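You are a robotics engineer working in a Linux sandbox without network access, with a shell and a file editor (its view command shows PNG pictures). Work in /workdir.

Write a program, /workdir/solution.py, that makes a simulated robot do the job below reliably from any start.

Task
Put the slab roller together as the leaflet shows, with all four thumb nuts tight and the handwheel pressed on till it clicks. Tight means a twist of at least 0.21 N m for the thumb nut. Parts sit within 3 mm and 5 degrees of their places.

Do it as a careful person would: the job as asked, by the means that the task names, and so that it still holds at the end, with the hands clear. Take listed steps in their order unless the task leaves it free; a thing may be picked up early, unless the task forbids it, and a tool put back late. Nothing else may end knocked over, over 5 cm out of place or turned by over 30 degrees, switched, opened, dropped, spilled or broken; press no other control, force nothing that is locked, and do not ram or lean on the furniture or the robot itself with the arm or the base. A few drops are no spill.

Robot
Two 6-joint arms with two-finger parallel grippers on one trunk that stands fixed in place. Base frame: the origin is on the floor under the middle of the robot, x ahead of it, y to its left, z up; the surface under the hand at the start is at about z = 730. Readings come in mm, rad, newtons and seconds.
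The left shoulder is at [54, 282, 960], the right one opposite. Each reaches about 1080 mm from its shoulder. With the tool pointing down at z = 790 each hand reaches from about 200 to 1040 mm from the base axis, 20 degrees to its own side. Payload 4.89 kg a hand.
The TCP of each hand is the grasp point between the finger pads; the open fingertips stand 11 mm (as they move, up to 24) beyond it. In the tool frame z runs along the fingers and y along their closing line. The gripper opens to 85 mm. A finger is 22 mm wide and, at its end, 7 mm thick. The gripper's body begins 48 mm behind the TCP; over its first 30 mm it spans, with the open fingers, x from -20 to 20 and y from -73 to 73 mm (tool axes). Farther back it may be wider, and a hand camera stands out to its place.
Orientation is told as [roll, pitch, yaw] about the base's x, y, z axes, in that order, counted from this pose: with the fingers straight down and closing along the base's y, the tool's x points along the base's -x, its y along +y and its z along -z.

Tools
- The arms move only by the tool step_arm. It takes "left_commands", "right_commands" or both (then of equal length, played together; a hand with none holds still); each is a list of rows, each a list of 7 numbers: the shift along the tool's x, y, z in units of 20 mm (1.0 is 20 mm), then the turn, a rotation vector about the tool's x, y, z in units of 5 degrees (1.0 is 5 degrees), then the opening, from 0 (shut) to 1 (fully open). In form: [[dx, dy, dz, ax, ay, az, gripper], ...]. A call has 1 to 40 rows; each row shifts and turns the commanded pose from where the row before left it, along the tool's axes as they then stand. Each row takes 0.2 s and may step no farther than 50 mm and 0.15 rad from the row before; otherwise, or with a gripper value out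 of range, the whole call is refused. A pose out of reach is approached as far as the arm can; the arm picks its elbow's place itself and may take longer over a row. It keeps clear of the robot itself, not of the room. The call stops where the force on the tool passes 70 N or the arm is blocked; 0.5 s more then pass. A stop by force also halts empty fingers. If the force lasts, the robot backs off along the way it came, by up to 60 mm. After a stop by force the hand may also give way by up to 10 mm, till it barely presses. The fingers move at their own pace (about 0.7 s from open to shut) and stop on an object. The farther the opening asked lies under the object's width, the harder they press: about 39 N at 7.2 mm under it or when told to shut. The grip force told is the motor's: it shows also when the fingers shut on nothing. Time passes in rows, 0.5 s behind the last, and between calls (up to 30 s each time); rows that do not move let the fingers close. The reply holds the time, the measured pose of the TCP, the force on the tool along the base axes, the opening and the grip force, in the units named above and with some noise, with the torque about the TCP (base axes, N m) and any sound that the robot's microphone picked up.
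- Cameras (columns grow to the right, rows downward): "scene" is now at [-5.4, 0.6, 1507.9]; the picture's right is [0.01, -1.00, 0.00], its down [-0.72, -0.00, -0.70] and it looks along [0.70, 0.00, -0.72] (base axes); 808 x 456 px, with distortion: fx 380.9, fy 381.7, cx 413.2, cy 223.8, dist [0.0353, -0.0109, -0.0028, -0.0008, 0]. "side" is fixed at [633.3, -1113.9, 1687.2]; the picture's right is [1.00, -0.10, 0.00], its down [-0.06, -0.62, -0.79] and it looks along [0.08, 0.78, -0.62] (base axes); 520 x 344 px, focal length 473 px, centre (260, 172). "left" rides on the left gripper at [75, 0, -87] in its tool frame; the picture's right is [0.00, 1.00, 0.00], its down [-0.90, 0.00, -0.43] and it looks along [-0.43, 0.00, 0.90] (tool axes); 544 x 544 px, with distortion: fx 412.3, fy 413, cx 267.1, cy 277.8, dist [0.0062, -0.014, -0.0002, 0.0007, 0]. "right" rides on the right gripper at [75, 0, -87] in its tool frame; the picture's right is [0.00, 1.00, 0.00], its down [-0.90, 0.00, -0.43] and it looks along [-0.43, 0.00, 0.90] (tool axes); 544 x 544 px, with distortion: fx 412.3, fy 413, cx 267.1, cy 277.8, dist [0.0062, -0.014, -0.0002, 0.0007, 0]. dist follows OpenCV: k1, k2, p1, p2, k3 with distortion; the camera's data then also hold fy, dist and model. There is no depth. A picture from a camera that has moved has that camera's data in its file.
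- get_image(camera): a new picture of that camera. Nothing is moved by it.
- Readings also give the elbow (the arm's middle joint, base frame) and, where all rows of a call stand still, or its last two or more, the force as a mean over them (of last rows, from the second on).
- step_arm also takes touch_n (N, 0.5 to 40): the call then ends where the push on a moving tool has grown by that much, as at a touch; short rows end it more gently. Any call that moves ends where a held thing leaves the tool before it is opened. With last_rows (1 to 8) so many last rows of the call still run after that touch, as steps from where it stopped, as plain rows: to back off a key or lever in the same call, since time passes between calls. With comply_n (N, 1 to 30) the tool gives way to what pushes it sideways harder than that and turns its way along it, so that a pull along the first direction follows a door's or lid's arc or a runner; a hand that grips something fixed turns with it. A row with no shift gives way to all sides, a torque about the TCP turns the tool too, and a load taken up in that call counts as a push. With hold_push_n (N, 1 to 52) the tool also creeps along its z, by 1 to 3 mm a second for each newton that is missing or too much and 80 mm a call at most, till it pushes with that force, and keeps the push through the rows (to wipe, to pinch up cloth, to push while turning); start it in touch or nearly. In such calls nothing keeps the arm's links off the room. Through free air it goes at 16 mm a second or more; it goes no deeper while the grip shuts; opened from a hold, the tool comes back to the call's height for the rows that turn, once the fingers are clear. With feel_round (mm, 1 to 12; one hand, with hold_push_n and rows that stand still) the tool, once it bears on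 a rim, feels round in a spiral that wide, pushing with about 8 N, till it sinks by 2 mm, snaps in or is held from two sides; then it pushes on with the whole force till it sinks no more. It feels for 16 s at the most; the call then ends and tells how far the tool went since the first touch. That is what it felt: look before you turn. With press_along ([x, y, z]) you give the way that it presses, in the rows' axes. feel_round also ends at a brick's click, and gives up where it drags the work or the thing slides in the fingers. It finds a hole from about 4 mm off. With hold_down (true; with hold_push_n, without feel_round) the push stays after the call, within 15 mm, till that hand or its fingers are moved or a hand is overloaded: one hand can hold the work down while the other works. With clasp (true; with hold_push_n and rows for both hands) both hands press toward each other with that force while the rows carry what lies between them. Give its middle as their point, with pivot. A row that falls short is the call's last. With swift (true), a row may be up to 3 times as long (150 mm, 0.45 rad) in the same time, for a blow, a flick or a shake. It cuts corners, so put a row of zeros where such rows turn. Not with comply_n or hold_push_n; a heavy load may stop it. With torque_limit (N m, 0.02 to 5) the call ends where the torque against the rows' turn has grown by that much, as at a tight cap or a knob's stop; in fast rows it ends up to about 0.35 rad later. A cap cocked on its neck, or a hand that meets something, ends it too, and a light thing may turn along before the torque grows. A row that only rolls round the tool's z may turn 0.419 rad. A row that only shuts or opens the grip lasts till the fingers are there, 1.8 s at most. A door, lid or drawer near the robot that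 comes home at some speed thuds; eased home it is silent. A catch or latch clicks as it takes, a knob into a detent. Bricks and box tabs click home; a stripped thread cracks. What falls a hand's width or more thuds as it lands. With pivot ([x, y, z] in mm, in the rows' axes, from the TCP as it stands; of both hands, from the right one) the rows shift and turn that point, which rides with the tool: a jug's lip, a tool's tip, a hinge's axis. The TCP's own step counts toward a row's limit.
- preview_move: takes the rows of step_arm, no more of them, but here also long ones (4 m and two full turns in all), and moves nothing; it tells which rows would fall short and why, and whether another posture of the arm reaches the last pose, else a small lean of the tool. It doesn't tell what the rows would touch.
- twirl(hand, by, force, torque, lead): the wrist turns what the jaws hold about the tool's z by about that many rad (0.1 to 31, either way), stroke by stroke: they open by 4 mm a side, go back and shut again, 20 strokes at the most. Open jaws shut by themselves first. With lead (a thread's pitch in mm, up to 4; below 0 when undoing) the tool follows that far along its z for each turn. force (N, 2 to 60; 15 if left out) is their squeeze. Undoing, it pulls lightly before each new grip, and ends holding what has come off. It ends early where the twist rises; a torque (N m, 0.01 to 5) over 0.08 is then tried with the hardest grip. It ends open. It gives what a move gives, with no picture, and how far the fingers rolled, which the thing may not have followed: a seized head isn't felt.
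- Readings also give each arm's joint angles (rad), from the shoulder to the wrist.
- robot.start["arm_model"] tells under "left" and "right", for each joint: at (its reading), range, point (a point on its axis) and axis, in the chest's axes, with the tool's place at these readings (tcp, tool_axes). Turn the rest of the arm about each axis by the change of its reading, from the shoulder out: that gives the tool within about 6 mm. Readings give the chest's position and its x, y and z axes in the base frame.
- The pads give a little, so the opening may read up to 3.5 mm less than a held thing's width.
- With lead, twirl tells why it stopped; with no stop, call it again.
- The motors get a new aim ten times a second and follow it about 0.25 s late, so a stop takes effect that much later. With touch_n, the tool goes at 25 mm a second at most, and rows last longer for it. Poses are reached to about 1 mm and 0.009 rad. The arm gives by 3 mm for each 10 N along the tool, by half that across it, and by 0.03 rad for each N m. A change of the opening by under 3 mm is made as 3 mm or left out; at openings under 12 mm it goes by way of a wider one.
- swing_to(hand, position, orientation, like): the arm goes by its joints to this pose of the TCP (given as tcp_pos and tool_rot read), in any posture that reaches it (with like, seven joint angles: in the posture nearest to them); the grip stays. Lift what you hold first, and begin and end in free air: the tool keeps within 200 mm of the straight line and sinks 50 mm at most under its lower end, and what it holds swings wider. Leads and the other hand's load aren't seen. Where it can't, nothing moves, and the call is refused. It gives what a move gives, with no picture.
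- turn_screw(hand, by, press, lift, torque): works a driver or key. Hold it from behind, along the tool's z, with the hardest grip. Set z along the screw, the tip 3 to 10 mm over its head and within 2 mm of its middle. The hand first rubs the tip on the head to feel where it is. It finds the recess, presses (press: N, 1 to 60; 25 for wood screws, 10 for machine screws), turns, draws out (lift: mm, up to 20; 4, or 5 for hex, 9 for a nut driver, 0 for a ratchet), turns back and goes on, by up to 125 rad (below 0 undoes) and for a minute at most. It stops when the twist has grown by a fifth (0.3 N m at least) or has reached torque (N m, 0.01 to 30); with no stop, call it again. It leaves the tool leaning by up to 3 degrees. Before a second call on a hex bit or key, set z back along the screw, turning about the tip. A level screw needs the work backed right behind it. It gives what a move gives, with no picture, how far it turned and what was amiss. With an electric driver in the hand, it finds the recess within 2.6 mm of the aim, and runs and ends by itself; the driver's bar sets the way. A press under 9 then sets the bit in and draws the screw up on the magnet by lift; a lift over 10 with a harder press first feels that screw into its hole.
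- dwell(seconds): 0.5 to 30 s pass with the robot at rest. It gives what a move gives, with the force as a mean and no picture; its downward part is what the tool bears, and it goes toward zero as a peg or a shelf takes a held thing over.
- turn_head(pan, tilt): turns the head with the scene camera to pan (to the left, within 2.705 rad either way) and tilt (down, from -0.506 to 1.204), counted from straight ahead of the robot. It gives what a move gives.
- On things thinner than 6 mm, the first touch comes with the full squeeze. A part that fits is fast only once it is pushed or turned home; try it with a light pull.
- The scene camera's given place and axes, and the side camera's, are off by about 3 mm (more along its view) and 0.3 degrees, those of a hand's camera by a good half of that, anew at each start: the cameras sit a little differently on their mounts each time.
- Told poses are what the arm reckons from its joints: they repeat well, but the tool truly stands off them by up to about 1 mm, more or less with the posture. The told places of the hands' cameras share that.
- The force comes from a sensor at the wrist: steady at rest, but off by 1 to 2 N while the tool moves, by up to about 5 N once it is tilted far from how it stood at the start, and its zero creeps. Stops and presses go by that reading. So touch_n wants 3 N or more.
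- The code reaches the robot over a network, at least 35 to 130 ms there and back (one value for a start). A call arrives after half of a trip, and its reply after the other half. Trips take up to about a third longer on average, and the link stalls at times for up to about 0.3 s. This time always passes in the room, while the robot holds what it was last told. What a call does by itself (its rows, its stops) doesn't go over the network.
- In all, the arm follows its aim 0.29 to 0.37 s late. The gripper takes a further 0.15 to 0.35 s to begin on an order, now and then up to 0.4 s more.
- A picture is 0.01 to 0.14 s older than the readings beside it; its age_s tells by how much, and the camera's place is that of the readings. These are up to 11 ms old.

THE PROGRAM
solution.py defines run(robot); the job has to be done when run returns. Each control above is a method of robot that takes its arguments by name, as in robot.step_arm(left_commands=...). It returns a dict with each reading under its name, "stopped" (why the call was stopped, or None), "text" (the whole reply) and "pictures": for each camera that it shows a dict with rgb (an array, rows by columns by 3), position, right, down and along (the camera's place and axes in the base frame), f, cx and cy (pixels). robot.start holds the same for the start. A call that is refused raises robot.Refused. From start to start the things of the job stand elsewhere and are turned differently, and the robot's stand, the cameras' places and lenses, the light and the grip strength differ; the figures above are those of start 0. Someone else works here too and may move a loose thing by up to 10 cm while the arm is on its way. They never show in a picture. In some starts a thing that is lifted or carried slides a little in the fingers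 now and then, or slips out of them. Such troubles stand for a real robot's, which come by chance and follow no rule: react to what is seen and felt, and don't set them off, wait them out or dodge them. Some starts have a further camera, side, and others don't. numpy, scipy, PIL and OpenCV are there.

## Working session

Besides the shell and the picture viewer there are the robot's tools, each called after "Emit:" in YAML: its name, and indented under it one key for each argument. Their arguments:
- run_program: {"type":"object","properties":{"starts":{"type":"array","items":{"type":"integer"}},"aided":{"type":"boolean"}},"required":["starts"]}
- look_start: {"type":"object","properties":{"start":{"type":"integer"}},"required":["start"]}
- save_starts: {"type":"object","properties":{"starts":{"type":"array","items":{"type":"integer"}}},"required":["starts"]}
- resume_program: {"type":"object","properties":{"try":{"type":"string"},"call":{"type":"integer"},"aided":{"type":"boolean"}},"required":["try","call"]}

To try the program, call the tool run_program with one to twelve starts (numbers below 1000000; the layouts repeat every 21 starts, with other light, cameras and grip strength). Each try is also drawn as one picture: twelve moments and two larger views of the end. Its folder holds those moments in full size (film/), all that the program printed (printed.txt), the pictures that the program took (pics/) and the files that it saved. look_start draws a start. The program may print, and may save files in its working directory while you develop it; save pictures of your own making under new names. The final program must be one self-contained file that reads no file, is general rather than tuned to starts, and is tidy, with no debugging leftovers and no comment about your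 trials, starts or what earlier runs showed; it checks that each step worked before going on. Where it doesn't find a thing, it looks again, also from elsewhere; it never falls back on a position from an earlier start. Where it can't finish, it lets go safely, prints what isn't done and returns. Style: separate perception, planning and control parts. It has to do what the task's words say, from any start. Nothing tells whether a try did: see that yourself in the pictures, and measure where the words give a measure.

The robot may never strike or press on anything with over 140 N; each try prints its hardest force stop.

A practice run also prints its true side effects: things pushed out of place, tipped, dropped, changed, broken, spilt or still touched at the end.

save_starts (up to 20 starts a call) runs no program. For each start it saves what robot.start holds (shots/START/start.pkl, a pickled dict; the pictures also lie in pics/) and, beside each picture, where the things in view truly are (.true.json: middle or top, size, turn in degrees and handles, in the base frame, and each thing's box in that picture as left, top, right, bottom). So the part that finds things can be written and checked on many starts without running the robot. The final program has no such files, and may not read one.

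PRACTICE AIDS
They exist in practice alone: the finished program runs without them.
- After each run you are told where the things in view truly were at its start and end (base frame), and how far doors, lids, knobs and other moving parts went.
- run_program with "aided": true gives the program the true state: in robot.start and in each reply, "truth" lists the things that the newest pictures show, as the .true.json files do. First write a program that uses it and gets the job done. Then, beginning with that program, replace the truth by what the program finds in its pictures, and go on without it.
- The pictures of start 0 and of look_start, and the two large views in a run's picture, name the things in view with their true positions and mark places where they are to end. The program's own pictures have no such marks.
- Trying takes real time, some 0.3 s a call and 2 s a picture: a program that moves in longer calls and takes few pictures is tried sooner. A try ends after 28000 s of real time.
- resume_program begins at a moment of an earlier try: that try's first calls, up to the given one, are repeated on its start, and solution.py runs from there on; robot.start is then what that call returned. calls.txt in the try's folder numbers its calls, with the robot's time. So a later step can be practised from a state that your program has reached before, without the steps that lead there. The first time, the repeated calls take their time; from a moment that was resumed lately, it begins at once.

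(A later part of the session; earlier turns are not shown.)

```bash
cd /workdir && cat src/a_geometry.py src/b_kit.py
```

```text
import collections
import functools
import itertools
import math

import cv2
import numpy as np
from scipy.spatial import cKDTree
from scipy.spatial.transform import Rotation

# =====================================================================================
# Geometry.  Lengths are in mm, angles in rad; a pose is a 4 x 4 matrix.
# =====================================================================================

X, Y, Z = np.eye(3)
TOOL_DOWN = np.diag([-1.0, 1.0, -1.0])


def vec(*values):
    return np.array(values, float)


def unit(v):
    return v / max(np.linalg.norm(v), 1e-9)


def turn(rotvec):
    return cv2.Rodrigues(np.array(rotvec, float))[0]


def turn_of(R):
    return Rotation.from_matrix(R).as_rotvec()


def pose(p=(0, 0, 0), R=None):
    T = np.eye(4)
    T[:3, 3] = p
    if R is not None:
        T[:3, :3] = R
    return T


def inverse(T):
    return pose(-T[:3, :3].T @ T[:3, 3], T[:3, :3].T)


def apply(T, points):
    return np.asarray(points, float) @ T[:3, :3].T + T[:3, 3]


def shifted(T, by):
    return pose(T[:3, 3] + by, T[:3, :3])


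def turned(T, rotvec, about=None):
    """T turned about a point (its own origin if none is given), by a vector in the outer frame."""
    about = T[:3, 3] if about is None else about
    R = turn(rotvec)
    return pose(about + R @ (T[:3, 3] - about), R @ T[:3, :3])


def swing(a, b):
    """The least rotation vector that takes direction a to direction b."""
    axis = np.cross(unit(a), unit(b))
    angle = math.atan2(np.linalg.norm(axis), unit(a) @ unit(b))
    if np.linalg.norm(axis) < 1e-9:
        axis = np.cross(a, X if abs(unit(a)[0]) < 0.9 else Y)
    return unit(axis) * angle


def gap(A, B):
    """Distance and angle between two poses."""
    return np.linalg.norm(A[:3, 3] - B[:3, 3]), np.linalg.norm(turn_of(A[:3, :3].T @ B[:3, :3]))


def wrap(angle, period=2 * math.pi):
    return (angle + period / 2) % period - period / 2


def heading(v):
    return math.atan2(v[1], v[0])


def levelled(T):
    return pose(T[:3, 3], turn(Z * heading(T[:3, 0])))


def tool_pose(p, yaw=0.0, lean=0.0):
    """The tool pointing down; a positive lean swings the fingers away from the camera's side."""
    return pose(p, turn(Z * yaw) @ turn(-Y * lean) @ TOOL_DOWN)


class Shape:
    """A thing as boxes and rods (which hide and block) and as edges (which show in pictures)."""

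    SPACING = 3.0

    def __init__(self):
        self.boxes, self.rods, self.outlined = [], [], []
        self.points, self.tangents = np.zeros((0, 3)), np.zeros((0, 3))

    def _add(self, points, tangents):
        self.points = np.vstack([self.points, points])
        self.tangents = np.vstack([self.tangents, np.broadcast_to(tangents, points.shape)])

    def line(self, a, b):
        a, b = vec(*a), vec(*b)
        length = np.linalg.norm(b - a)
        n = max(1, int(length / self.SPACING - 0.6))
        self._add(a + np.outer(np.arange(1, n + 1) / (n + 1), b - a), (b - a) / length)

    def ring(self, centre, axis, radius, start=0.0, end=2 * math.pi):
        n = max(4, int((end - start) * max(3.3, radius / self.SPACING) + 0.3))
        a = start + (end - start) * (np.arange(n) + 0.5) / n
        u, v = np.eye(3)[(axis + 1) % 3], np.eye(3)[(axis + 2) % 3]
        self._add(vec(*centre) + radius * (np.outer(np.cos(a), u) + np.outer(np.sin(a), v)),
                  np.outer(-np.sin(a), u) + np.outer(np.cos(a), v))

    def box(self, lo, hi, edges=True):
        lo, hi = np.minimum(vec(*lo), vec(*hi)), np.maximum(vec(*lo), vec(*hi))
        self.boxes.append((lo, hi))
        if edges:
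            for axis, ends in itertools.product(range(3), itertools.product((lo, hi), repeat=2)):
                a = lo.copy()
                for other, end in zip(((axis + 1) % 3, (axis + 2) % 3), ends):
                    a[other] = end[other]
                b = a.copy()
                b[axis] = hi[axis]
                self.line(a, b)

    def rod(self, start, axis, length, radius, sides=True, ends=(0, 1)):
        rod = (vec(*start), axis, length, radius)
        self.rods.append(rod)
        if sides:
            self.outlined.append(rod)
        for end in ends:
            self.ring(rod[0] + np.eye(3)[axis] * length * end, axis, radius)

    def edges(self, eye):
        """Points on the edges and their directions, with the rods' outlines as seen from eye."""
        points, tangents = [self.points], [self.tangents]
        for start, axis, length, radius in self.outlined:
            along = np.eye(3)[axis]
            out = eye - start - along * (eye - start)[axis]
            distance = np.linalg.norm(out)
            if distance > radius * 1.05:
                n = max(1, int(length / self.SPACING - 0.6))
                line = start + np.outer(np.arange(1, n + 1) / (n + 1) * length, along)
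                c = radius / distance
                for side in (-1, 1):
                    points.append(line + c * (c * out + side * math.sqrt(1 - c * c) * np.cross(along, out)))
                    tangents.append(np.tile(along, (n, 1)))
        return np.vstack(points), np.vstack(tangents)

    def spans(self):
        """The middles and the half sizes of the boxes, by axis."""
        lo, hi = np.array(self.boxes, np.float32).reshape(-1, 2, 3).transpose(1, 2, 0)[..., None]
        return (lo + hi) / 2, (hi - lo) / 2

    def bundles(self):
        """The rods along each axis: the axes (their own last), their middles, half lengths and radii."""
        bundles = []
        for axis in {rod[1] for rod in self.rods}:
            order = [axis - 2, axis - 1, axis]
            rows = np.array([[*(start + np.eye(3)[axis] * length / 2)[order], length / 2, radius]
                             for start, along, length, radius in self.rods if along == axis], np.float32).T[..., None]
            bundles.append((order, rows[:3], rows[3], rows[4]))
        return bundles

    def corners(self):
        return np.vstack(self.hulls() or [self.points])

    def bounds(self):
        return self.corners.min(0), self.corners.max(0)

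    def hides(self, eye, points, grow=-0.3):
        """Which points lie behind or within the shape, seen from eye (all in the shape's frame)."""
        ray, q = (eye - points).T.astype(np.float32)[:, None], points.T.astype(np.float32)[:, None]
        ray = np.where(np.abs(ray) < 1e-6, np.float32(1e-6), ray)
        middles, halves = self.spans
        passing, within = (middles - q) / ray, (halves + grow) / np.abs(ray)
        crossings = [((passing - within).max(0), (passing + within).min(0))]
        for order, middles, halves, radii in self.bundles:
            p, d = q[order] - middles, ray[order]
            passing, within = -p[2] / d[2], (halves + grow) / np.abs(d[2])
            dd = d[0] ** 2 + d[1] ** 2
            nearest = -(p[0] * d[0] + p[1] * d[1]) / dd
            root = ((radii + grow) ** 2 - (p[0] * d[1] - p[1] * d[0]) ** 2 / dd) / dd
            half = np.sqrt(np.maximum(root, 0))
            crossings.append((np.maximum(passing - within, nearest - half), np.minimum(passing + within, nearest + half)))
        return np.vstack([np.maximum(enter, 0) < np.minimum(leave, 1) for enter, leave in crossings]).any(0)

    def distance(self, points):
        """Distance of points from the shape, below zero within it."""
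        q = points.T.astype(np.float32)[:, None]
        outside = [np.abs(q - self.spans[0]) - self.spans[1]]
        for order, middles, halves, radii in self.bundles:
            p = q[order] - middles
            outside.append(np.array([np.hypot(p[0], p[1]) - radii, np.abs(p[2]) - halves]))
        return np.vstack([np.sqrt((np.maximum(d, 0) ** 2).sum(0)) + np.minimum(d.max(0), 0) for d in outside]).min(0)

    def hulls(self):
        """For each box and rod, points whose convex hull it is."""
        hulls = [np.array(list(itertools.product(*zip(lo, hi)))) for lo, hi in self.boxes]
        a = np.linspace(0, 2 * math.pi, 12, endpoint=False)
        for start, axis, length, radius in self.rods:
            u, v = np.eye(3)[(axis + 1) % 3], np.eye(3)[(axis + 2) % 3]
            circle = start + 1.03 * radius * (np.outer(np.cos(a), u) + np.outer(np.sin(a), v))
            hulls.append(np.vstack([circle, circle + np.eye(3)[axis] * length]))
        return hulls

    @functools.lru_cache(None)
    def skin(self, spacing):
        """Points spread over the surfaces of the boxes and rods."""
        points = []
        for lo, hi in self.boxes:
            axes = [np.linspace(a, b, max(2, math.ceil((b - a) / spacing) + 1)) for a, b in zip(lo, hi)]
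            grid = np.stack(np.meshgrid(*axes), -1).reshape(-1, 3)
            points.append(grid[(np.isclose(grid, lo) | np.isclose(grid, hi)).any(1)])
        for start, axis, length, radius in self.rods:
            a = np.linspace(0, 2 * math.pi, max(6, math.ceil(2 * math.pi * radius / spacing)), endpoint=False)
            u, v = np.eye(3)[(axis + 1) % 3], np.eye(3)[(axis + 2) % 3]
            circle = start + radius * (np.outer(np.cos(a), u) + np.outer(np.sin(a), v))
            for s in np.linspace(0, length, max(2, math.ceil(length / spacing) + 1)):
                points.append(circle + np.eye(3)[axis] * s)
        return np.vstack(points)


# =====================================================================================
# The kit.  The base's frame has its origin in the middle of the plate's top, x away from
# the orange strip and y to the left.  In its seat each part's axes lie along the base's.
# =====================================================================================

PLATE_X, PLATE_Y, PLATE_THICK = 128.7, 114.7, 14.0
STUD_X, STUD_Y, STUD_TOP, STUD_RADIUS = 36.0, 92.0, 139.0, 4.0
HOLE_RADIUS, GROOVE, PIN = 4.7, 6.5, 11.0
LOWER_HIGH, GAP_HIGH, CAP_HIGH = 32.0, 51.0, 39.7
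TOWER_TOP = LOWER_HIGH + GAP_HIGH + CAP_HIGH
NOTCH_X, NOTCH_FLOOR = (56.0, 100.0), 36.0
SHAFT_END, THREAD_PITCH, KNURL_MIDDLE = 144.0, 1.25, 2.5
WHEEL_RADIUS, HUB_RADIUS, HUB_FACE = 54.6, 12.8, 18.1
BOARD_THICK = 12.0
LEAFLET_WIDE, LEAFLET_HIGH, LEAFLET_LEAN = 420.0, 305.0, math.radians(31)
NOMINAL_TABLE = 730.0
SIGNS = (-1, 1)


def base_shape():
    s = Shape()
    s.box((-PLATE_X, -PLATE_Y, -PLATE_THICK), (PLATE_X, PLATE_Y, 0), edges=False)
    s.line((9 - PLATE_X, -110, 0), (9 - PLATE_X, 110, 0))
    steps = [42.0] + [x + side * 4.7 for x in NOTCH_X for side in SIGNS] + [114.0]
    heights = [46.0, NOTCH_FLOOR, 46.0, NOTCH_FLOOR, 46.0]
    for a in SIGNS:
        s.line((a * PLATE_X, -PLATE_Y, 0), (a * PLATE_X, PLATE_Y, 0))
        s.line((-PLATE_X, a * PLATE_Y, 0), (PLATE_X, a * PLATE_Y, 0))
        for b in SIGNS:
            s.rod((a * STUD_X, b * STUD_Y, 0), 2, STUD_TOP - 1, STUD_RADIUS, ends=())
            s.ring((a * STUD_X, b * STUD_Y, STUD_TOP), 2, STUD_RADIUS - 1)
            inner, outer = b * 63.1, b * 72.9
            for x0, x1, z in zip(steps, steps[1:], heights):
                s.box((a * x0, inner, 0), (a * x1, outer, z), edges=False)
                for y in (inner, outer):
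                    s.line((a * x0, y, z), (a * x1, y, z))
            for x in steps:
                s.line((a * x, inner, heights[0]), (a * x, outer, heights[0]))
                for y in (inner, outer):
                    s.line((a * x, y, 0 if x in (steps[0], steps[-1]) else NOTCH_FLOOR), (a * x, y, heights[0]))
    return s


def block_shape(high, grooved, pin=False):
    """A bearing block; grooved tells the faces with a groove (1 the top, -1 the underside)."""
    s, h = Shape(), high / 2
    s.box((-50, -11, -h), (50, 11, h), edges=False)
    for a, face in itertools.product(SIGNS, SIGNS):
        stop = GROOVE if face in grooved else 0.0
        s.ring((a * STUD_X, 0, face * h), 2, HOLE_RADIUS)
        s.line((a * 50, -11, face * h), (a * 50, 11, face * h))
        s.line((a * 50, face * 11, -h), (a * 50, face * 11, h))
        for b in SIGNS:
            s.line((a * 50, b * 11, face * h), (a * stop, b * 11, face * h))
        if face in grooved:
            s.line((a * stop, -11, face * h), (a * stop, 11, face * h))
            s.ring((0, a * 11, face * h), 1, GROOVE - 0.1, face * math.pi / 2, (face + 2) * math.pi / 2)
    if pin:
        s.rod((0, 0, h), 2, PIN - 1, 4.0, ends=())
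    return s


def roller_shape(radius, half, shaft, left, right):
    s = Shape()
    s.rod((0, -half, 0), 1, 2 * half, radius)
    s.rod((0, half, 0), 1, left - half, shaft, ends=(1,))
    s.rod((0, -right, 0), 1, right - half, shaft, ends=(0,))
    return s


def guard_shape():
    s = Shape()
    s.box((-12, -103, -6), (12, 103, 6))
    for a, face in itertools.product(SIGNS, SIGNS):
        s.ring((0, a * STUD_Y, face * 6), 2, HOLE_RADIUS)
    return s


def nut_shape():
    s = Shape()
    s.rod((0, 0, -3), 2, 11, 13.7)
    s.rod((0, 0, -8), 2, 5, 7.8, ends=(0,))
    for face in SIGNS:
        s.ring((0, 0, face * 8), 2, 4.2)
    return s


def wheel_shape():
    s = Shape()
    for a in np.linspace(0, 2 * math.pi, 40, endpoint=False):
        s.rod((49.7 * math.cos(a), -5.5, 49.7 * math.sin(a)), 1, 11, 4.6, sides=False, ends=())
    for side in SIGNS:
        s.ring((0, side * 5.8, 0), 1, WHEEL_RADIUS - 1)
        s.ring((0, side * 5.5, 0), 1, 44.8)
    s.outlined += [(vec(0, y, 0), 1, 2.0, WHEEL_RADIUS) for y in np.linspace(-4, 2, 9)]
    s.outlined += [(vec(0, y, 0), 1, 2.0, HUB_RADIUS) for y in np.linspace(7, 14, 6)]
    s.rod((0, -6, 0), 1, HUB_FACE + 6, HUB_RADIUS, sides=False, ends=(1,))
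    s.ring((0, HUB_FACE, 0), 1, 6.3)
    return s


def slab(lo, hi):
    s = Shape()
    s.box(lo, hi)
    return s


def half_turns(*axes):
    return [np.eye(3)] + [turn(axis * math.pi) for axis in axes]


def chocks(x, y):
    s = Shape()
    for a, b in itertools.product(SIGNS, SIGNS):
        s.box((a * (x - 7), b * y - 5, 0), (a * x, b * y + 5, 5))
    return s


class Kind:
    """A kind of part.

    flips are the turns that leave it as it was, and spin is the axis it is round about, if any.
    rests are the ways it can lie on a flat top: the usual one, then those ever farther from it.
    A pinch is a point between two faces, the direction across them, their distance and a cost;
    bites tell how far the fingertips may reach past that point.  From entry mm before its seat
    on, the part may touch the machine, and it slides on freely until proud mm are left.  drops are
    the heights from which it finds its seat by itself.  stand is what holds it on the board at first.
    """

    def __init__(self, name, shape, colour, seats, flips, rests, pinches, bites, entry, proud=0.0, drops=(0,),
                 spin=None, stand=None):
        self.name, self.shape, self.colour, self.spin, self.stand = name, shape, colour, spin, stand
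        self.seats, self.entry, self.proud, self.drops = [pose(seat) for seat in seats], entry, proud, drops
        self.flips, self.pinches, self.bites = flips, pinches, bites
        self.rests = [turn(rest) for rest in rests]
        self.skin = shape.skin(4.0)
        self.reach, self.lengthwise = np.linalg.norm(self.skin, axis=1).max(), np.ptp(self.skin, axis=0).argmax()

    def alike(self, T):
        """The poses that look the same as T."""
        spins = [np.eye(3)] if self.spin is None else [turn(np.eye(3)[self.spin] * a * math.pi / 12) for a in range(24)]
        return [T @ pose(R=flip @ spin) for flip in self.flips for spin in spins]

    def turns(self):
        """All ways in which the part may be turned when it has come to rest, a few mm apart."""
        axis = np.eye(3)[self.lengthwise if self.spin is None else self.spin]
        count = int(2 * math.pi / min(12 / self.reach, 0.22) ** 2)
        ways = [turn(Z * i * 2.39996) @ turn(Y * math.acos(1 - (i + 0.5) / count)) @ Z
                for i in range(count * (2 if len(self.flips) == 1 else 1))]
        turns = [turn(swing(axis, way)) @ turn(axis * roll * math.pi / 9)
                 for way in ways for roll in range(9 if self.spin is None else 1)]
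        return [R for R in turns if self.height(R) < 68]

    def height(self, R):
        """How far the middle stands over the lowest point."""
        return -(self.skin @ R[2]).min()

    def rest_of(self, T):
        """Which of the rests a pose is, or None if it leans."""
        for index, rest in enumerate(self.rests):
            for flip in self.flips:
                up, wanted = (T[:3, :3] @ flip)[2], rest[2]
                if (up @ wanted > 0.985 if self.spin is None else abs(math.asin(np.clip(up[self.spin], -1, 1))
                                                                      - math.asin(wanted[self.spin])) < 0.17):
                    return index
        return None

    def nearest(self, T, like):
        """Of the poses that look the same as T, the one that is turned least from like."""
        options = [T[:3, :3] @ flip for flip in self.flips]
        if self.spin is not None:
            options = [turn(swing(like[:3, self.spin], R[:, self.spin])) @ like[:3, :3] for R in options]
        return pose(T[:3, 3], max(options, key=lambda R: np.trace(like[:3, :3].T @ R)))


def block_kind(name, colour, high, below, grooved, drops, pin=False):
    flips = half_turns(X, Y, Z) if len(grooved) == 2 else half_turns(Z)
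    rests = [0 * X, Y * math.pi / 2, X * math.pi / 2] + ([] if pin or len(grooved) == 2 else [X * math.pi])
    pinches = [(vec(x, 0, z), Y, 22.0, abs(x) / 20) for x in (0, -5, 5, -10, 10, -22, 22, -38, 38)
               for z in (high / 2 - 10, 10 - high / 2)]
    pinches += [(vec(x, y, 0), Z, high, 0.4 + abs(x) / 25) for x in (-22, 22, -38, 38) for y in (-2, 2)]
    return Kind(name, block_shape(high, grooved, pin), colour, [(0, b * STUD_Y, below + high / 2) for b in SIGNS],
                flips, rests, pinches, (10, 4), STUD_TOP - below, drops=drops)


def roller_kind(name, colour, radius, half, shaft, ends, seats, bites, stand, drops=(0,)):
    return Kind(name, roller_shape(radius, half, shaft, *ends), colour, seats,
                half_turns(Z) if ends[0] == ends[1] else half_turns(), [0 * X],
                [(vec(0, y, 0), X, 2 * radius, abs(y) / 15) for y in (0, -15, 15, -32, 32)], bites, radius + 6,
                drops=drops, spin=1, stand=stand)


BASE_SHAPE = base_shape()
STRIP_SHAPE = slab((-PLATE_X - 2, -PLATE_Y, -PLATE_THICK), (11 - PLATE_X, PLATE_Y, 1))
LEAFLET_SHAPE = slab((0, -LEAFLET_WIDE / 2, 0), (4, LEAFLET_WIDE / 2, LEAFLET_HIGH))
LOWER = block_kind("lower bearing block", "dark", LOWER_HIGH, 0.0, (1,), (12, 17, 22, 27, 32))
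GAP = block_kind("gap block", "orange", GAP_HIGH, LOWER_HIGH, (1, -1), (0, 6, 12))
CAP = block_kind("bearing cap", "blue", CAP_HIGH, LOWER_HIGH + GAP_HIGH, (-1,), (0,), pin=True)
PLAIN = roller_kind("plain roller", "pale", 22.5, 79.1, 6.0, (103.2, 103.2), [(0, 0, LOWER_HIGH)], (14, 8),
                    chocks(22, 55))
DRIVEN = roller_kind("driven roller", "yellow", 22.5, 79.1, 6.0, (103.2, SHAFT_END), [(0, 0, LOWER_HIGH + GAP_HIGH)],
                     (14, 8), chocks(22, 55))
FEED = roller_kind("feed roller", "pale", 12.9, 60.0, 4.0, (73.8, 73.8),
                   [(a * x, 0, NOTCH_FLOOR + 4) for x in NOTCH_X for a in SIGNS], (7, 4.5), chocks(16, 40),
                   drops=(0, 7, 14, 20, 30))
GUARD = Kind("guard bar", guard_shape(), "yellow", [(0, 0, TOWER_TOP + 6)], half_turns(X, Y, Z),
             [0 * X, Y * math.pi / 2],
             [(vec(0, y, 0), axis, wide, abs(y) / 20) for y in (0, -20, 20, -45, 45)
              for axis, wide in ((X, 24.0), (Z, 12.0))], (3, 0), PIN)
NUT = Kind("thumb nut", nut_shape(), "dark", [(a * STUD_X, b * STUD_Y, TOWER_TOP + 8) for b in SIGNS for a in SIGNS],
           half_turns(), [0 * X, X * math.pi / 2, X * math.pi], [(Z * KNURL_MIDDLE, Y, 27.5, 0.0)], (4.5, 1, -2),
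           STUD_TOP - TOWER_TOP, proud=8.0, spin=2)
WHEEL = Kind("handwheel", wheel_shape(), "red", [(0, -SHAFT_END - 1, LOWER_HIGH + GAP_HIGH)], half_turns(),
             [0 * X, X * math.pi / 2, -X * math.pi / 2], [(vec(0, 0, 49), Y, 12.0, 0.0)], (30, 18), 17.0,
             proud=0.5, spin=1, stand=slab((-43, -14, 0), (43, 14, 20)))
STEPS = [LOWER, PLAIN, GAP, DRIVEN, CAP, NUT, FEED, GUARD, WHEEL]


# ---- The hand, in the tool's frame ---------------------------------------------------

FULL_OPENING = 85.0
CAMERA_SLANT = math.radians(25.5)
HAND_CAMERA = pose((75, 0, -87.2), turn(-Y * CAMERA_SLANT) @ turn(Z * math.pi / 2))


def fingertip(opening):
    """How far the fingertips stand beyond the TCP."""
    return math.sqrt(57.0 ** 2 - (opening / 2 - 5.5) ** 2) - 32.3


@functools.lru_cache(None)
def hand_shape(opening, whole=True):
    """The gripper at an opening; without whole, only what its own camera can see of it."""
    s, h, t = Shape(), opening / 2, fingertip(opening)
    knuckle = -66 - 26 * (opening / FULL_OPENING) ** 1.3
    for b in SIGNS:
        s.box((-11, b * h, t - 38), (11, b * (h + 7.5), t), edges=False)
        s.box((-9, b * (h + 7), t - 40), (9, b * (h + 14), t - 5), edges=False)
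        s.box((-14, b * h, t - 54), (14, b * (h + 19), t - 37), edges=False)
        s.box((-14, b * h, t - 55), (14, b * (h + 34), t - 42), edges=False)
        for start, end, wide in (((h + 10, t - 50), (13, -80), 18.5), ((h + 27, t - 51), (62, knuckle + 4), 14.0)):
            for y, z in np.linspace(start, end, 5)[1:]:
                s.box((-wide, b * (y - 7), z - 6), (wide, b * (y + 7), z + 6), edges=False)
    s.box((-20, -26, -62), (20, 26, -47), edges=False)
    s.box((-20, -45, -101), (20, 45, -60), edges=False)
    if whole:
        s.box((-57, -18, -122), (-30, 18, -82), edges=False)
        s.box((64, -14, -116), (100, 14, -81), edges=False)
        s.box((37, -6, -128), (70, 6, -102), edges=False)
        s.rod((0, 0, -290), 2, 190, 39.0, sides=False, ends=())
    return s


def pad_edges():
    """The edges of the wide open finger pads that the hand's own camera sees."""
    s = Shape()
    s.SPACING = 1.0
    for b in SIGNS:
        inner, outer = b * 42.55, b * 49.15
        s.line((11, outer, -25), (11, outer, 8))
        s.line((-11, inner, -25), (-11, inner, 8))
        s.line((8, inner, 11.15), (-8, inner, 11.15))
        s.line((8.7, inner + b, 11.15), (8.7, outer, 11.15))
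    return s
```

```bash
cd /workdir && cat src/c_perception.py
```

```text
# =====================================================================================
# Perception.  Colours tell roughly where a thing is; its edges then tell exactly.
# =====================================================================================

DEGREE = math.pi / 180
RESTING = vec(6, 6, 1.0, 0.4 * DEGREE, 0.4 * DEGREE, 6 * DEGREE)
ANYHOW = vec(6, 6, 6, 12 * DEGREE, 12 * DEGREE, 12 * DEGREE)
IN_HAND = vec(3, 0.4, 2, 0.6 * DEGREE, 3 * DEGREE, 0.6 * DEGREE)
SLIDING = vec(1, 1, 0.4, 1e-4, 1e-4, 0.2 * DEGREE)
STEADY = vec(0.4, 0.4, 0.3, 0.04 * DEGREE, 0.04 * DEGREE, 0.08 * DEGREE)


def ramp(values, low, high):
    return np.clip((values - low) / (high - low), 0, 1)


class Lens:
    """What has been learnt about one camera: how it sits on its mount, its arm's error, its colour cast."""

    def __init__(self):
        self.mount = np.eye(4)
        self.offset = np.zeros(3)
        self.cast = vec(0.05, 0.045)


class View:
    """One picture, freed of distortion, with its camera.  opening is given for a hand's camera."""

    def __init__(self, picture, lens, opening=None):
        self.lens, self.opening = lens, opening
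        self.focal, self.centre = vec(picture["f"], picture.get("fy", picture["f"])), vec(picture["cx"], picture["cy"])
        K = np.array([[self.focal[0], 0, self.centre[0]], [0, self.focal[1], self.centre[1]], [0, 0, 1]])
        rgb = np.ascontiguousarray(picture["rgb"], np.uint8)
        self.size = np.array(rgb.shape[1::-1])
        maps = cv2.initUndistortRectifyMap(K, vec(*picture.get("dist", np.zeros(5))), None, K, rgb.shape[1::-1],
                                           cv2.CV_32FC1)
        self.rgb = cv2.remap(rgb, *maps, cv2.INTER_CUBIC, borderMode=cv2.BORDER_REPLICATE)
        u, _, vt = np.linalg.svd(np.array([picture["right"], picture["down"], picture["along"]], float).T)
        self.told = pose(picture["position"], u @ vt)

    @property
    def T(self):
        return shifted(self.told @ self.lens.mount, self.lens.offset)

    @property
    def tool(self):
        return shifted(self.told @ inverse(HAND_CAMERA), self.lens.offset)

    @property
    def blinds(self):
        return [] if self.opening is None else [(hand_shape(round(self.opening), whole=False), self.tool)]

    def project(self, points):
        """Pixels and depths of points."""
        q = apply(inverse(self.T), points)
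        return q[..., :2] / np.maximum(q[..., 2:], 1.0) * self.focal + self.centre, q[..., 2]

    def shows(self, points, border=4):
        uv, depth = self.project(points)
        return (depth > 25) & (uv > border).all(-1) & (uv < self.size - 1 - border).all(-1)

    def sees(self, points, others):
        """Which points are in the picture and hidden neither by the hand nor by other things."""
        seen, eye = self.shows(points), self.T[:3, 3]
        for things, grow in ((others, -0.3), (self.blinds, 1.0)):
            for shape, T in things:
                if not seen.any():
                    break
                back = inverse(T)
                local, local_eye = apply(back, points[seen]), apply(back, eye)
                if ((np.minimum(local.min(0), local_eye) < shape.bounds[1]).all()
                        and (np.maximum(local.max(0), local_eye) > shape.bounds[0]).all()):
                    seen[seen] = ~shape.hides(local_eye, local, grow)
        return seen

    def read(self, image, points, layers=0):
        """The values of an image, or of a stack of them, at points; those outside of it get its border's."""
        camera = inverse(self.T)
        q = camera[:3, :3].astype(np.float32) @ points.reshape(-1, 3).T.astype(np.float32)
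        q += camera[:3, 3:].astype(np.float32)
        depth = np.maximum(q[2], 1)
        u, v = (np.clip(q[i] / depth * float(self.focal[i]) + float(self.centre[i] + 0.5), 0,
                        int(self.size[i]) - 1).astype(np.int32) for i in range(2))
        return image.take((v * int(self.size[0]) + u).reshape(points.shape[:-1]) + layers * int(self.size.prod()))

    def cover(self, things):
        """The mask of the pixels that things cover."""
        mask = np.zeros(self.rgb.shape[:2], np.uint8)
        for shape, T in things:
            for corners in shape.hulls():
                uv, depth = self.project(apply(T, corners))
                if depth.min() > 10:
                    cv2.fillConvexPoly(mask, cv2.convexHull(np.clip(uv, -9000, 9000).round().astype(np.int32)), 1)
        return cv2.dilate(mask, np.ones((3, 3), np.uint8)) > 0

    def tints(self):
        """Red over green, green over blue (both without the cast) and brightness, as logarithms."""
        q = np.log(cv2.GaussianBlur(self.rgb, (0, 0), 0.9).astype(np.float32) + 4)
        return (q[..., 0] - q[..., 1] - np.float32(self.lens.cast[0]),
                q[..., 1] - q[..., 2] - np.float32(self.lens.cast[1]), np.maximum(np.maximum(q[..., 0], q[..., 1]), q[..., 2]))

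    def learn_cast(self):
        """Take the commonest near-grey in the picture for true grey."""
        rg, gb, bright = (a[::3, ::3] for a in self.tints())
        lit = (bright > math.log(80)) & (bright < math.log(225))
        tints, grey = np.c_[rg[lit], gb[lit]], np.zeros(2)
        for width in (0.1, 0.07, 0.05, 0.03):
            near = tints[np.abs(tints - grey).max(1) < width]
            if len(near) > 300:
                grey = np.median(near, 0)
        self.lens.cast = self.lens.cast + grey

    def colour(self, name):
        """For each pixel, how well it fits a colour, from 0 to 1."""
        rg, gb, bright = self.tints()
        grey = ramp(np.maximum(np.abs(rg) * 1.2, np.abs(gb)), 0.17, 0.08)
        tan = ramp(gb, 0.08, 0.15) * ramp(gb, 0.42, 0.32) * ramp(rg, -0.04, 0.03) * ramp(rg, 0.3, 0.2)
        ground = bright[(np.maximum(grey, tan) > 0.5) & (bright > math.log(65))][::7]
        bright = bright - (np.median(ground) if ground.size > 70 else math.log(130))
        if name == "blue":
            return ramp(rg + gb, -0.1, -0.28)
        if name == "red":
            return ramp(rg, 0.3, 0.55) * ramp(gb - 0.7 * rg, 0.1, -0.1)
        if name == "orange":
            return ramp(rg, 0.2, 0.35) * ramp(gb - 0.7 * rg, -0.1, 0.1)
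        if name == "yellow":
            return ramp(gb, 0.33, 0.5) * ramp(rg - 0.2 * gb, 0.25, 0.12)
        if name == "dark":
            shaded = ramp(bright, -0.75, -1.25) * ramp(rg + gb, -0.4, -0.2) * ramp(rg + gb, 0.62, 0.45)
            return np.maximum(grey, shaded) * ramp(bright, 0, -0.6)
        if name == "pale":
            return grey * ramp(bright, -0.75, 0.15)
        return tan

    def edges_across(self, uv, normals, radius):
        """The three clearest edges along each normal: their offsets in pixels and their strengths."""
        def slopes(image, offsets):
            total = 0
            for aside in (-1.5, 0, 1.5):
                at = (uv[:, None] + normals[:, None] * offsets[..., None]
                      + aside * normals[:, None, ::-1] * (-1, 1)).astype(np.float32)
                total = total + cv2.remap(image, at[..., 0], at[..., 1], cv2.INTER_CUBIC,
                                          borderMode=cv2.BORDER_REPLICATE)
            return np.linalg.norm(total[:, 2:] - total[:, :-2], axis=2) / 3

        rows = np.arange(len(uv))[:, None]
        steps = np.arange(-radius - 1, radius + 1.01, 0.5)
        slope = slopes(self.smooth, np.tile(steps, (len(uv), 1)))
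        peaks = np.where((slope[:, 1:-1] >= slope[:, :-2]) & (slope[:, 1:-1] > slope[:, 2:]), slope[:, 1:-1], 0)
        best = np.argsort(-np.minimum(peaks, 20) + 0.02 * np.abs(steps[2:-2]), axis=1)[:, :3]
        offsets, strengths = steps[2:-2][best], peaks[rows, best]
        if radius <= 4:
            # Blur acts on light, not on pixel values, so only there does an edge keep its place.
            fine = np.arange(-2, 2.01, 0.5)
            for k in range(2):
                slope = slopes(self.light, offsets[:, k, None] + fine)
                i = slope[:, 1:-1].argmax(1)[:, None] + 1
                a, b, c = (slope[rows, i + j][:, 0] for j in (-1, 0, 1))
                offsets[:, k] += fine[i[:, 0] + 1] + np.clip(0.25 * (a - c) / np.minimum(a - 2 * b + c, -1e-9),
                                                             -0.25, 0.25)
        return offsets, strengths

    def edge_distances(self):
        """For eight directions, each pixel's distance from the nearest edge that faces about that way."""
        dx, dy = (cv2.Sobel(self.smooth.mean(2), cv2.CV_32F, *order) for order in ((1, 0), (0, 1)))
        edges, facing = cv2.Canny(dx.astype(np.int16), dy.astype(np.int16), 16, 28, L2gradient=True) > 0, np.arctan2(dy, dx)
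        return np.array([cv2.distanceTransform(np.uint8(~edges | (np.abs(wrap(facing - k * math.pi / 8, math.pi)) > 0.4)),
                                               cv2.DIST_L2, 3) for k in range(8)])

    def smooth(self):
        return cv2.GaussianBlur(self.rgb.astype(np.float32), (0, 0), 0.7)

    def light(self):
        return cv2.GaussianBlur((self.rgb.astype(np.float32) / 255) ** 2.1, (0, 0), 0.7)


def visible_edges(view, shape, T, others, on_hand=False):
    """The points on a shape's edges that a view shows, their pixels, and the edges' normals in the picture."""
    local, tangents = shape.edges(apply(inverse(T), view.T[:3, 3]))
    points = apply(T, local)
    uv, depth = view.project(points)
    along = view.project(points + 0.1 * tangents @ T[:3, :3].T)[0] - uv
    length = np.linalg.norm(along, axis=1)
    keep = view.shows(points) if on_hand else view.sees(points, [(shape, T)] + others)
    keep &= length * depth / view.focal[0] > 0.025
    return local[keep], uv[keep], along[keep, ::-1] * (-1, 1) / length[keep, None]


class Outline:
    """The visible edge points of a shape in one view, with the picture's edges near each."""

    def __init__(self, view, shape, T, others, radius, on_hand=False):
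        self.view = view
        self.local, self.uv, self.normals = visible_edges(view, shape, T, others, on_hand)
        if len(self.local):
            self.offsets, strengths = view.edges_across(self.uv, self.normals, radius)
            self.trust = ramp(strengths, 1.5, 9.0)
            self.clear = strengths > 2.5

    def misfits(self, T):
        moved = ((self.view.project(apply(T, self.local))[0] - self.uv) * self.normals).sum(1)
        return self.offsets - moved[:, None]

    def pull(self, T, blur):
        """Each point's misfit, its weight, and its derivatives by the shape's and the camera's pose."""
        misfits = self.misfits(T)
        weights = self.trust * np.exp(-0.5 * (misfits / blur) ** 2)
        total = weights.sum(1)
        misfit = (weights * misfits).sum(1) / (total + 1e-9)
        points, camera = apply(T, self.local), self.view.T
        q = apply(inverse(camera), points)
        g = self.normals * self.view.focal / q[:, 2:]
        g = np.c_[g, -(g * q[:, :2]).sum(1) / q[:, 2]]
        outer = g @ camera[:3, :3].T
        return (misfit, total / (total + 0.25) / max(blur, 1.0) ** 2,
                np.c_[outer, np.cross(points - T[:3, 3], outer)], -np.c_[g, np.cross(q, g)])

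    def matched(self, T):
        return (self.clear & (np.abs(self.misfits(T)) < 0.8)).any(1)


def outlines(views, shape, T, others, radius, on_hand=False):
    found = (Outline(view, shape, T, others, radius, on_hand) for view in views)
    return [outline for outline in found if len(outline.local)]


def nudged(T, step):
    return pose(T[:3, 3] + step[:3], turn(step[3:]) @ T[:3, :3])


def offset_from(T, start):
    return np.r_[T[:3, 3] - start[:3, 3], turn_of(T[:3, :3] @ start[:3, :3].T)]


def fit_pose(views, shape, T, others, leeway, radii=(10, 4, 2), axes=np.eye(3), expected=None):
    """Move a shape till its edges lie on the pictures'.

    leeway is how far it may be from the expected pose (by default T), along and about axes.
    Returns the pose and the share of its visible edge points that found an edge.
    """
    expected = T if expected is None else expected
    both = np.kron(np.eye(2), axes)
    prior = both @ np.diag(leeway ** -2.0) @ both.T
    found = []
    for radius in radii:
        found = outlines(views, shape, T, others, radius)
        for blur in np.geomspace(radius * 0.5, max(radius * 0.15, 0.5), 5):
            H, b = prior.copy(), -prior @ offset_from(T, expected)
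            for outline in found:
                misfit, weight, J, _ = outline.pull(T, blur)
                H += J.T @ (J * weight[:, None])
                b += J.T @ (weight * misfit)
            T = nudged(T, np.linalg.solve(H, b))
    hits = [outline.matched(T) for outline in found]
    return T, sum(h.sum() for h in hits) / max(sum(len(h) for h in hits), 25)


def support(views, shape, T, others, slack=0.3, shifts=np.zeros((1, 3)), on_hand=False):
    """For each shift of a shape, how many of its edge points lie within about slack mm of a like edge."""
    total = 0.0
    for view in views:
        local, _, normals = visible_edges(view, shape, T, others, on_hand)
        facing = np.round(np.arctan2(normals[:, 1], normals[:, 0]) * 8 / math.pi).astype(int) % 8
        misses = view.read(view.edge_distances, apply(T, local) + shifts[:, None], facing)
        width = float(0.5 + slack * view.focal[0] / max(view.project(T[:3, 3])[1], 25.0))
        total = total + (np.exp(-0.5 * (misses / width) ** 2) - 0.35).sum(1)
    return total


def find_mount(views):
    """How far a hand's camera sits off its told place, by the open fingers."""
    views[0].lens.mount, pads = np.eye(4), pad_edges()
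    shifts = np.array(list(itertools.product(range(-7, 8), range(-7, 8), range(-12, 13))), float)
    scores = sum(support([view], pads, view.tool, [], 0.5, -shifts @ view.told[:3, :3].T, True) for view in views)
    return pose(shifts[scores.argmax()])


def fit_mount(views, base, mount):
    """Fit a hand camera's mount and the base's pose together, by the base and the open fingers."""
    lens, pads, start = views[0].lens, pad_edges(), base
    prior = vec(8, 8, 4, 0.3 * DEGREE, 0.3 * DEGREE, 3 * DEGREE, 2, 2, 3, *[0.2 * DEGREE] * 3) ** -2.0
    lens.mount = mount
    for radius in (14, 10, 6, 4, 2, 2):
        found = [(outline, None) for outline in outlines(views, BASE_SHAPE, base, [], radius)]
        for view in views:
            found += [(outline, view.tool) for outline in outlines([view], pads, view.tool, [], min(radius, 4), True)]
        for blur in np.geomspace(radius * 0.5, max(radius * 0.15, 0.5), 4):
            H = np.diag(prior)
            b = -prior * np.r_[offset_from(base, start), offset_from(lens.mount, np.eye(4))]
            for outline, tool in found:
                misfit, weight, J, J_mount = outline.pull(base, blur) if tool is None else outline.pull(tool, min(blur, 2))
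                J = np.c_[J * (tool is None), J_mount]
                H += J.T @ (J * weight[:, None])
                b += J.T @ (weight * misfit)
            step = np.linalg.solve(H, b)
            base, lens.mount = nudged(base, step[:6]), lens.mount @ pose(step[6:9], turn(step[9:]))
    return support(views, BASE_SHAPE, base, [])[0], base, lens.mount


def calibrate(views, rough):
    """Learn how a hand's camera sits on its mount; gives the base's pose as that camera sees it."""
    mount = views[0].lens.mount = find_mount(views)
    starts = [shifted(rough, (*shift, 0)) for shift in itertools.product((0, -7, 7), repeat=2)] + [find_base(views)]
    score, base, views[0].lens.mount = max((fit_mount(views, start, mount) for start in starts if start is not None),
                                           key=lambda option: option[0])
    note("calibrated", round(score), mount[:3, 3], offset_from(views[0].lens.mount, np.eye(4)) * (1, 1, 1, 57, 57, 57))
    return base


def sight_held(view, kind, held, others):
    """A part's pose in the tool's frame, where it may have slid or turned between the pads since it was at held."""
    def fit(start):
        T, share = fit_pose([view], kind.shape, view.tool @ start, others, IN_HAND, (14, 8, 4, 2), view.tool[:3, :3])
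        return share, inverse(view.tool) @ T

    share, best = fit(held)
    note("in hand", kind.name, round(share, 2), offset_from(best, held) * (1, 1, 1, 57, 57, 57))
    if share < 0.6 or gap(best, held)[0] > 1.5 or gap(best, held)[1] > 2 * DEGREE:
        starts = [best] + [pose(shift) @ held for shift in (7 * X, -7 * X, 5 * Z)]
        starts += [pose(R=turn(Y * angle * DEGREE)) @ held for angle in (-18, -8, 8, 18)]
        other_share, other = max(map(fit, starts), key=lambda option: option[0])
        share, best = fit(other if other_share > share + 0.05 else best)
        note("in hand again", round(share, 2), offset_from(best, held) * (1, 1, 1, 57, 57, 57))
    return best if share > 0.4 else held


class Stencil:
    """One colour in several views, without the pixels that things of that colour cover or that others hide."""

    def __init__(self, views, colour, alike=(), hiding=()):
        self.maps, self.masked = {}, {}
        for view in views:
            values, usable, known = view.colour(colour), ~view.cover(view.blinds), view.cover(alike)
            usable[[0, -1]], usable[:, [0, -1]] = False, False
            free = usable & ~known & (~view.cover(hiding) | (values > 0.5))
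            self.maps[view], self.masked[view] = (free * (values + 1j)).astype(np.complex64), usable * known * values

    def share(self, points):
        """The mean colour at each set of points, less where few of them show."""
        total = sum(view.read(values, points).mean(-1) for view, values in self.maps.items())
        return total.real / (total.imag + 0.1)

    def blends(self, points):
        """The share of the points that have the colour where a known thing may show it anyway."""
        return np.mean([view.read(self.masked[view], points) for view in best_views(self.maps, points.mean(0))])

    def scorer(self, kind, near):
        """A function that tells how well a part at poses near one fills the colour and ends with it."""
        inside, outside = probes(kind)
        around = {}
        for view in best_views(self.maps, near[:3, 3]):
            eye = apply(inverse(near), view.T[:3, 3])
            around[view] = outside[~kind.shape.hides(eye, 2 * outside - eye, 2.5)][:48]

        def score(places, turns):
            within = without = 0
            for view, points in around.items():
                seen = view.read(self.maps[view], places[:, None] + np.vstack([inside, points]) @ turns.swapaxes(1, 2))
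                within, without = within + seen[:, :len(inside)].mean(1), without + seen[:, len(inside):].mean(1)
            return within.real / (within.imag + 0.1) - 0.8 * (without.real + 0.04) / (without.imag + 0.1)

        return score


def best_views(views, point):
    """The few views that show a place from nearest."""
    showing = [view for view in views if view.shows(point, -20)] or list(views)[:1]
    return sorted(showing, key=lambda view: np.linalg.norm(view.T[:3, 3] - point))[:3]


def spread_out(points, count):
    """So many of the points, each as far as can be from those before it."""
    chosen, distance = [], np.linalg.norm(points, axis=1)
    for _ in range(count):
        chosen.append(points[distance.argmax()])
        away = np.linalg.norm(points - chosen[-1], axis=1)
        distance = np.minimum(distance, away) if len(chosen) > 1 else away
    return np.array(chosen)


@functools.lru_cache(None)
def probes(kind):
    """Points just within a part's coloured body and points a little outside of it."""
    body = Shape()
    body.boxes, body.rods = kind.shape.boxes[:1], kind.shape.rods if kind is WHEEL else kind.shape.rods[:1]
    if body.boxes:
        body.rods = []
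    skin, rim = body.skin(8.0), 4.5
    points = np.random.default_rng(0).uniform(skin.min(0) - 2 * rim, skin.max(0) + 2 * rim, (20000, 3))
    depth = body.distance(points)
    return (spread_out(points[(depth < -1.0) & (depth > -4.0)], 56),
            spread_out(points[(depth > rim) & (depth < 1.5 * rim)], 160))


def search(stencil, kind, spots, rests):
    """Poses, the likeliest first, at which a part that rests on one of the spots (a grid) fits the colour."""
    step = np.linalg.norm(spots[1, 0, :2] - spots[0, 0, :2])
    along, radius, found = heading(spots[1, 0] - spots[0, 0]), int(kind.reach / step) + 5, []
    for rest in rests:
        middles = spots + Z * kind.height(rest)
        colour = stencil.share(middles[:, :, None]).astype(np.float32)
        upright = kind.spin is not None and abs(rest[2, kind.spin]) > 0.99
        yaws = [0.0] if upright else np.arange(0, math.pi, np.clip(7.0 / kind.reach, 0.09, 0.5))
        scores = []
        for yaw in yaws:
            inside = np.zeros((2 * radius + 1,) * 2, np.uint8)
            cells = (probes(kind)[0] @ (turn(Z * yaw) @ rest).T)[:, 1::-1] / step + radius
            cv2.fillConvexPoly(inside, cv2.convexHull(cells.round().astype(np.int32)), 1)
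            outside = cv2.dilate(inside, disc(4)) - cv2.dilate(inside, disc(2))
            scores.append(cv2.filter2D(colour, -1, inside / inside.sum() - 0.7 * outside / outside.sum(),
                                       borderType=cv2.BORDER_CONSTANT))
        best, which = np.max(scores, 0), np.argmax(scores, 0)
        for cell in zip(*np.nonzero((best > 0.2) & (best == cv2.dilate(best, disc(3))))):
            found.append((best[cell], pose(middles[cell], turn(Z * (along + yaws[which[cell]])) @ rest)))
    return [T for _, T in sorted(found, key=lambda option: -option[0])]


def shake(score, T, leeway, axes=np.eye(3)):
    """The best score of the poses within a leeway, and that pose."""
    random, spread, mean = np.random.default_rng(0), leeway.copy(), np.zeros(6)
    for _ in range(7):
        steps = random.normal(mean, spread, (160, 6))
        turns = Rotation.from_rotvec(steps[:, 3:] @ axes.T).as_matrix() @ T[:3, :3]
        scores = score(T[:3, 3] + steps[:, :3] @ axes.T, turns)
        best = steps[np.argsort(0.002 * ((steps / leeway) ** 2).sum(1) - scores)[:16]]
        mean, spread = best.mean(0), 0.7 * best.std(0) + 0.3 * spread
    return np.median(scores), nudged(T, np.r_[axes @ mean[:3], axes @ mean[3:]])


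def fit_part(views, kind, T, others, leeway, radii=(7, 4, 2)):
    """As fit_pose, for a part; it is turned round or over where that clearly explains more edges."""
    T, share = fit_pose(views, kind.shape, T, others, leeway, radii)
    middle = pose(Z * KNURL_MIDDLE * (kind is NUT))
    options = [T @ middle @ pose(R=flip) @ inverse(middle) for flip in half_turns(X, Z)]
    scores = [support(views, kind.shape, option, others, 0.7)[0] for option in options]
    if max(scores) > scores[0] + 2.8:
        return fit_pose(views, kind.shape, options[np.argmax(scores)], others, leeway, radii)
    return T, share


def likeliest(views, kind, turns, places_for, slack):
    """For each turn R, the pose at one of places_for(R) that explains most edges; the best come first."""
    options = []
    for R in turns:
        places = places_for(R)
        if len(places):
            T = pose(places.mean(0), R)
            scores = support(views, kind.shape, T, [], slack, places - T[:3, 3])
            options.append((scores.max(), pose(places[scores.argmax()], R)))
    return [T for _, T in sorted(options, key=lambda option: -option[0])]


def tumble(views, kind, places_for, others, slack, leeway):
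    """The pose of a part that may be turned any way, or None; places_for(R) tells where it may then be."""
    fitted = [fit_pose(views, kind.shape, T, others, leeway, (3 + 2 * round(slack), 4, 2))[0]
              for T in likeliest(views, kind, kind.turns, places_for, slack)[:14]]
    return max(fitted, key=lambda T: support(views, kind.shape, T, others), default=None)


def grid(low, high, z, step):
    """Points over a level rectangle, by x and y."""
    x, y = np.meshgrid(*[np.arange(a, b + 1e-6, step) for a, b in zip(low, high)], indexing="ij")
    return np.stack([x, y, np.full(x.shape, z)], -1)


def disc(radius):
    return cv2.getStructuringElement(cv2.MORPH_ELLIPSE, (2 * radius + 1,) * 2)


def find_base(views):
    """The base's pose from afar, or None."""
    cells = grid((250, -700), (1150, 700), NOMINAL_TABLE + BOARD_THICK + PLATE_THICK, 3)
    blue = (Stencil(views, "blue").share(cells[:, :, None]) > 0.45).astype(np.uint8)
    blue = cv2.morphologyEx(cv2.morphologyEx(blue, cv2.MORPH_CLOSE, disc(4)), cv2.MORPH_OPEN, disc(15))
    count, labels = cv2.connectedComponents(blue)
    orange = Stencil(views, "orange")
    strip = np.c_[np.full(20, 3 - PLATE_X), np.linspace(-100, 100, 20), np.zeros(20)]
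    best, best_score = None, 0.9
    for label in range(1, count):
        middle, size, angle = cv2.minAreaRect(cells[labels == label][:, :2].astype(np.float32))
        if abs(size[0] + size[1] - 2 * (PLATE_X + PLATE_Y)) > 70:
            continue
        for quarter in range(4):
            T = pose((*middle, cells[0, 0, 2]), turn(Z * (angle * DEGREE + quarter * math.pi / 2)))
            T, share = fit_pose(views, BASE_SHAPE, T, [], RESTING * (1, 1, 2, 0.5, 0.5, 0.5), (4, 3, 2))
            score = share + orange.share(apply(T, strip)[None])[0]
            if score > best_score:
                best, best_score = T, score
    return best


def find_board(overview, views, base, others):
    """The corners of the wooden board's top in the base's frame: (low x, low y), (high x, high y)."""
    cells = grid((-260, -620), (260, 620), -PLATE_THICK, 4)
    wood = Stencil([overview], "tan").share(apply(base, cells)[:, :, None]) > 0.45
    wood = cv2.morphologyEx(wood.astype(np.uint8), cv2.MORPH_OPEN, disc(1))
    wood[(np.abs(cells[..., 0]) < PLATE_X + 20) & (np.abs(cells[..., 1]) < PLATE_Y + 20)] = 1
    wood = cv2.morphologyEx(wood, cv2.MORPH_CLOSE, np.ones((1, 31), np.uint8))
    labels = cv2.connectedComponents(wood, connectivity=4)[1]
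    wood = labels == labels[len(labels) // 2, labels.shape[1] // 2]
    corners = np.zeros((2, 2))
    for axis, along in enumerate((cells[:, 0, 0], cells[0, :, 1])):
        counts = wood.sum(1 - axis)
        corners[:, axis] = along[np.flatnonzero(counts > 0.35 * counts.max())[[0, -1]]]
    for end, axis in itertools.product(range(2), range(2)):
        ends = np.c_[corners, [-PLATE_THICK] * 2]
        ends[:, axis] = corners[end, axis]
        side = Shape()
        side.line(*ends)
        leeway = np.where(np.arange(6) == axis, 6.0, 1e-4)
        T, share = fit_pose(views, side, base, others, leeway, (10, 4, 2), base[:3, :3])
        if share > 0.4:
            corners[end, axis] += (inverse(base) @ T)[axis, 3]
    return corners


def find_leaflet(overview, views, base, board):
    """The pose of the leaflet that stands behind the board, or None: a busy card in plain surroundings."""
    bright = overview.tints()[2]
    busy = ramp(cv2.GaussianBlur(np.abs(bright - cv2.GaussianBlur(bright, (0, 0), 2.5)), (0, 0), 2.5), 0.03, 0.08)

    def busy_around(T, shifts, out):
        wide, along = LEAFLET_WIDE / 2 + out, np.linspace(0.1, 0.9, 8)[:, None]
        corners = np.array([(0, -wide, -out), (0, wide, -out), (0, wide, LEAFLET_HIGH + out), (0, -wide, LEAFLET_HIGH + out)])
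        rim = np.vstack([a + (b - a) * along for a, b in zip(corners, np.roll(corners, 1, 0))])
        return overview.read(busy, apply(T, rim) + shifts[:, None]).mean(1)

    spots = grid((board[1, 0] + 20, board[0, 1] + 100), board[1] + (320, 100), -PLATE_THICK - BOARD_THICK, 8)
    spots, options = apply(base, spots.reshape(-1, 3)), []
    for yaw in np.arange(-42, 43, 3) * DEGREE:
        T = pose(spots.mean(0), base[:3, :3] @ turn(Z * yaw) @ turn(Y * LEAFLET_LEAN))
        scores = busy_around(T, spots - T[:3, 3], -30) - busy_around(T, spots - T[:3, 3], 45)
        likely = np.argsort(-scores)[:300]
        scores = scores[likely] + support([overview], LEAFLET_SHAPE, T, [], 5.0, spots[likely] - T[:3, 3]) / 250
        options.append((scores.max(), pose(spots[likely[scores.argmax()]], T[:3, :3])))
    views, leeway = [overview] + views, vec(10, 10, 0.5, 1e-4, DEGREE, 3 * DEGREE)
    fitted = [fit_pose(views, LEAFLET_SHAPE, T, [], leeway, (8, 4, 2))[0]
              for score, T in sorted(options, key=lambda option: -option[0])[:6] if score > 0.6]
    note("leaflet", round(max(option[0] for option in options), 2), [support(views, LEAFLET_SHAPE, T, [], 3.0).round() for T in fitted])
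    return max(fitted, key=lambda T: support(views, LEAFLET_SHAPE, T, [], 3.0), default=None)
```

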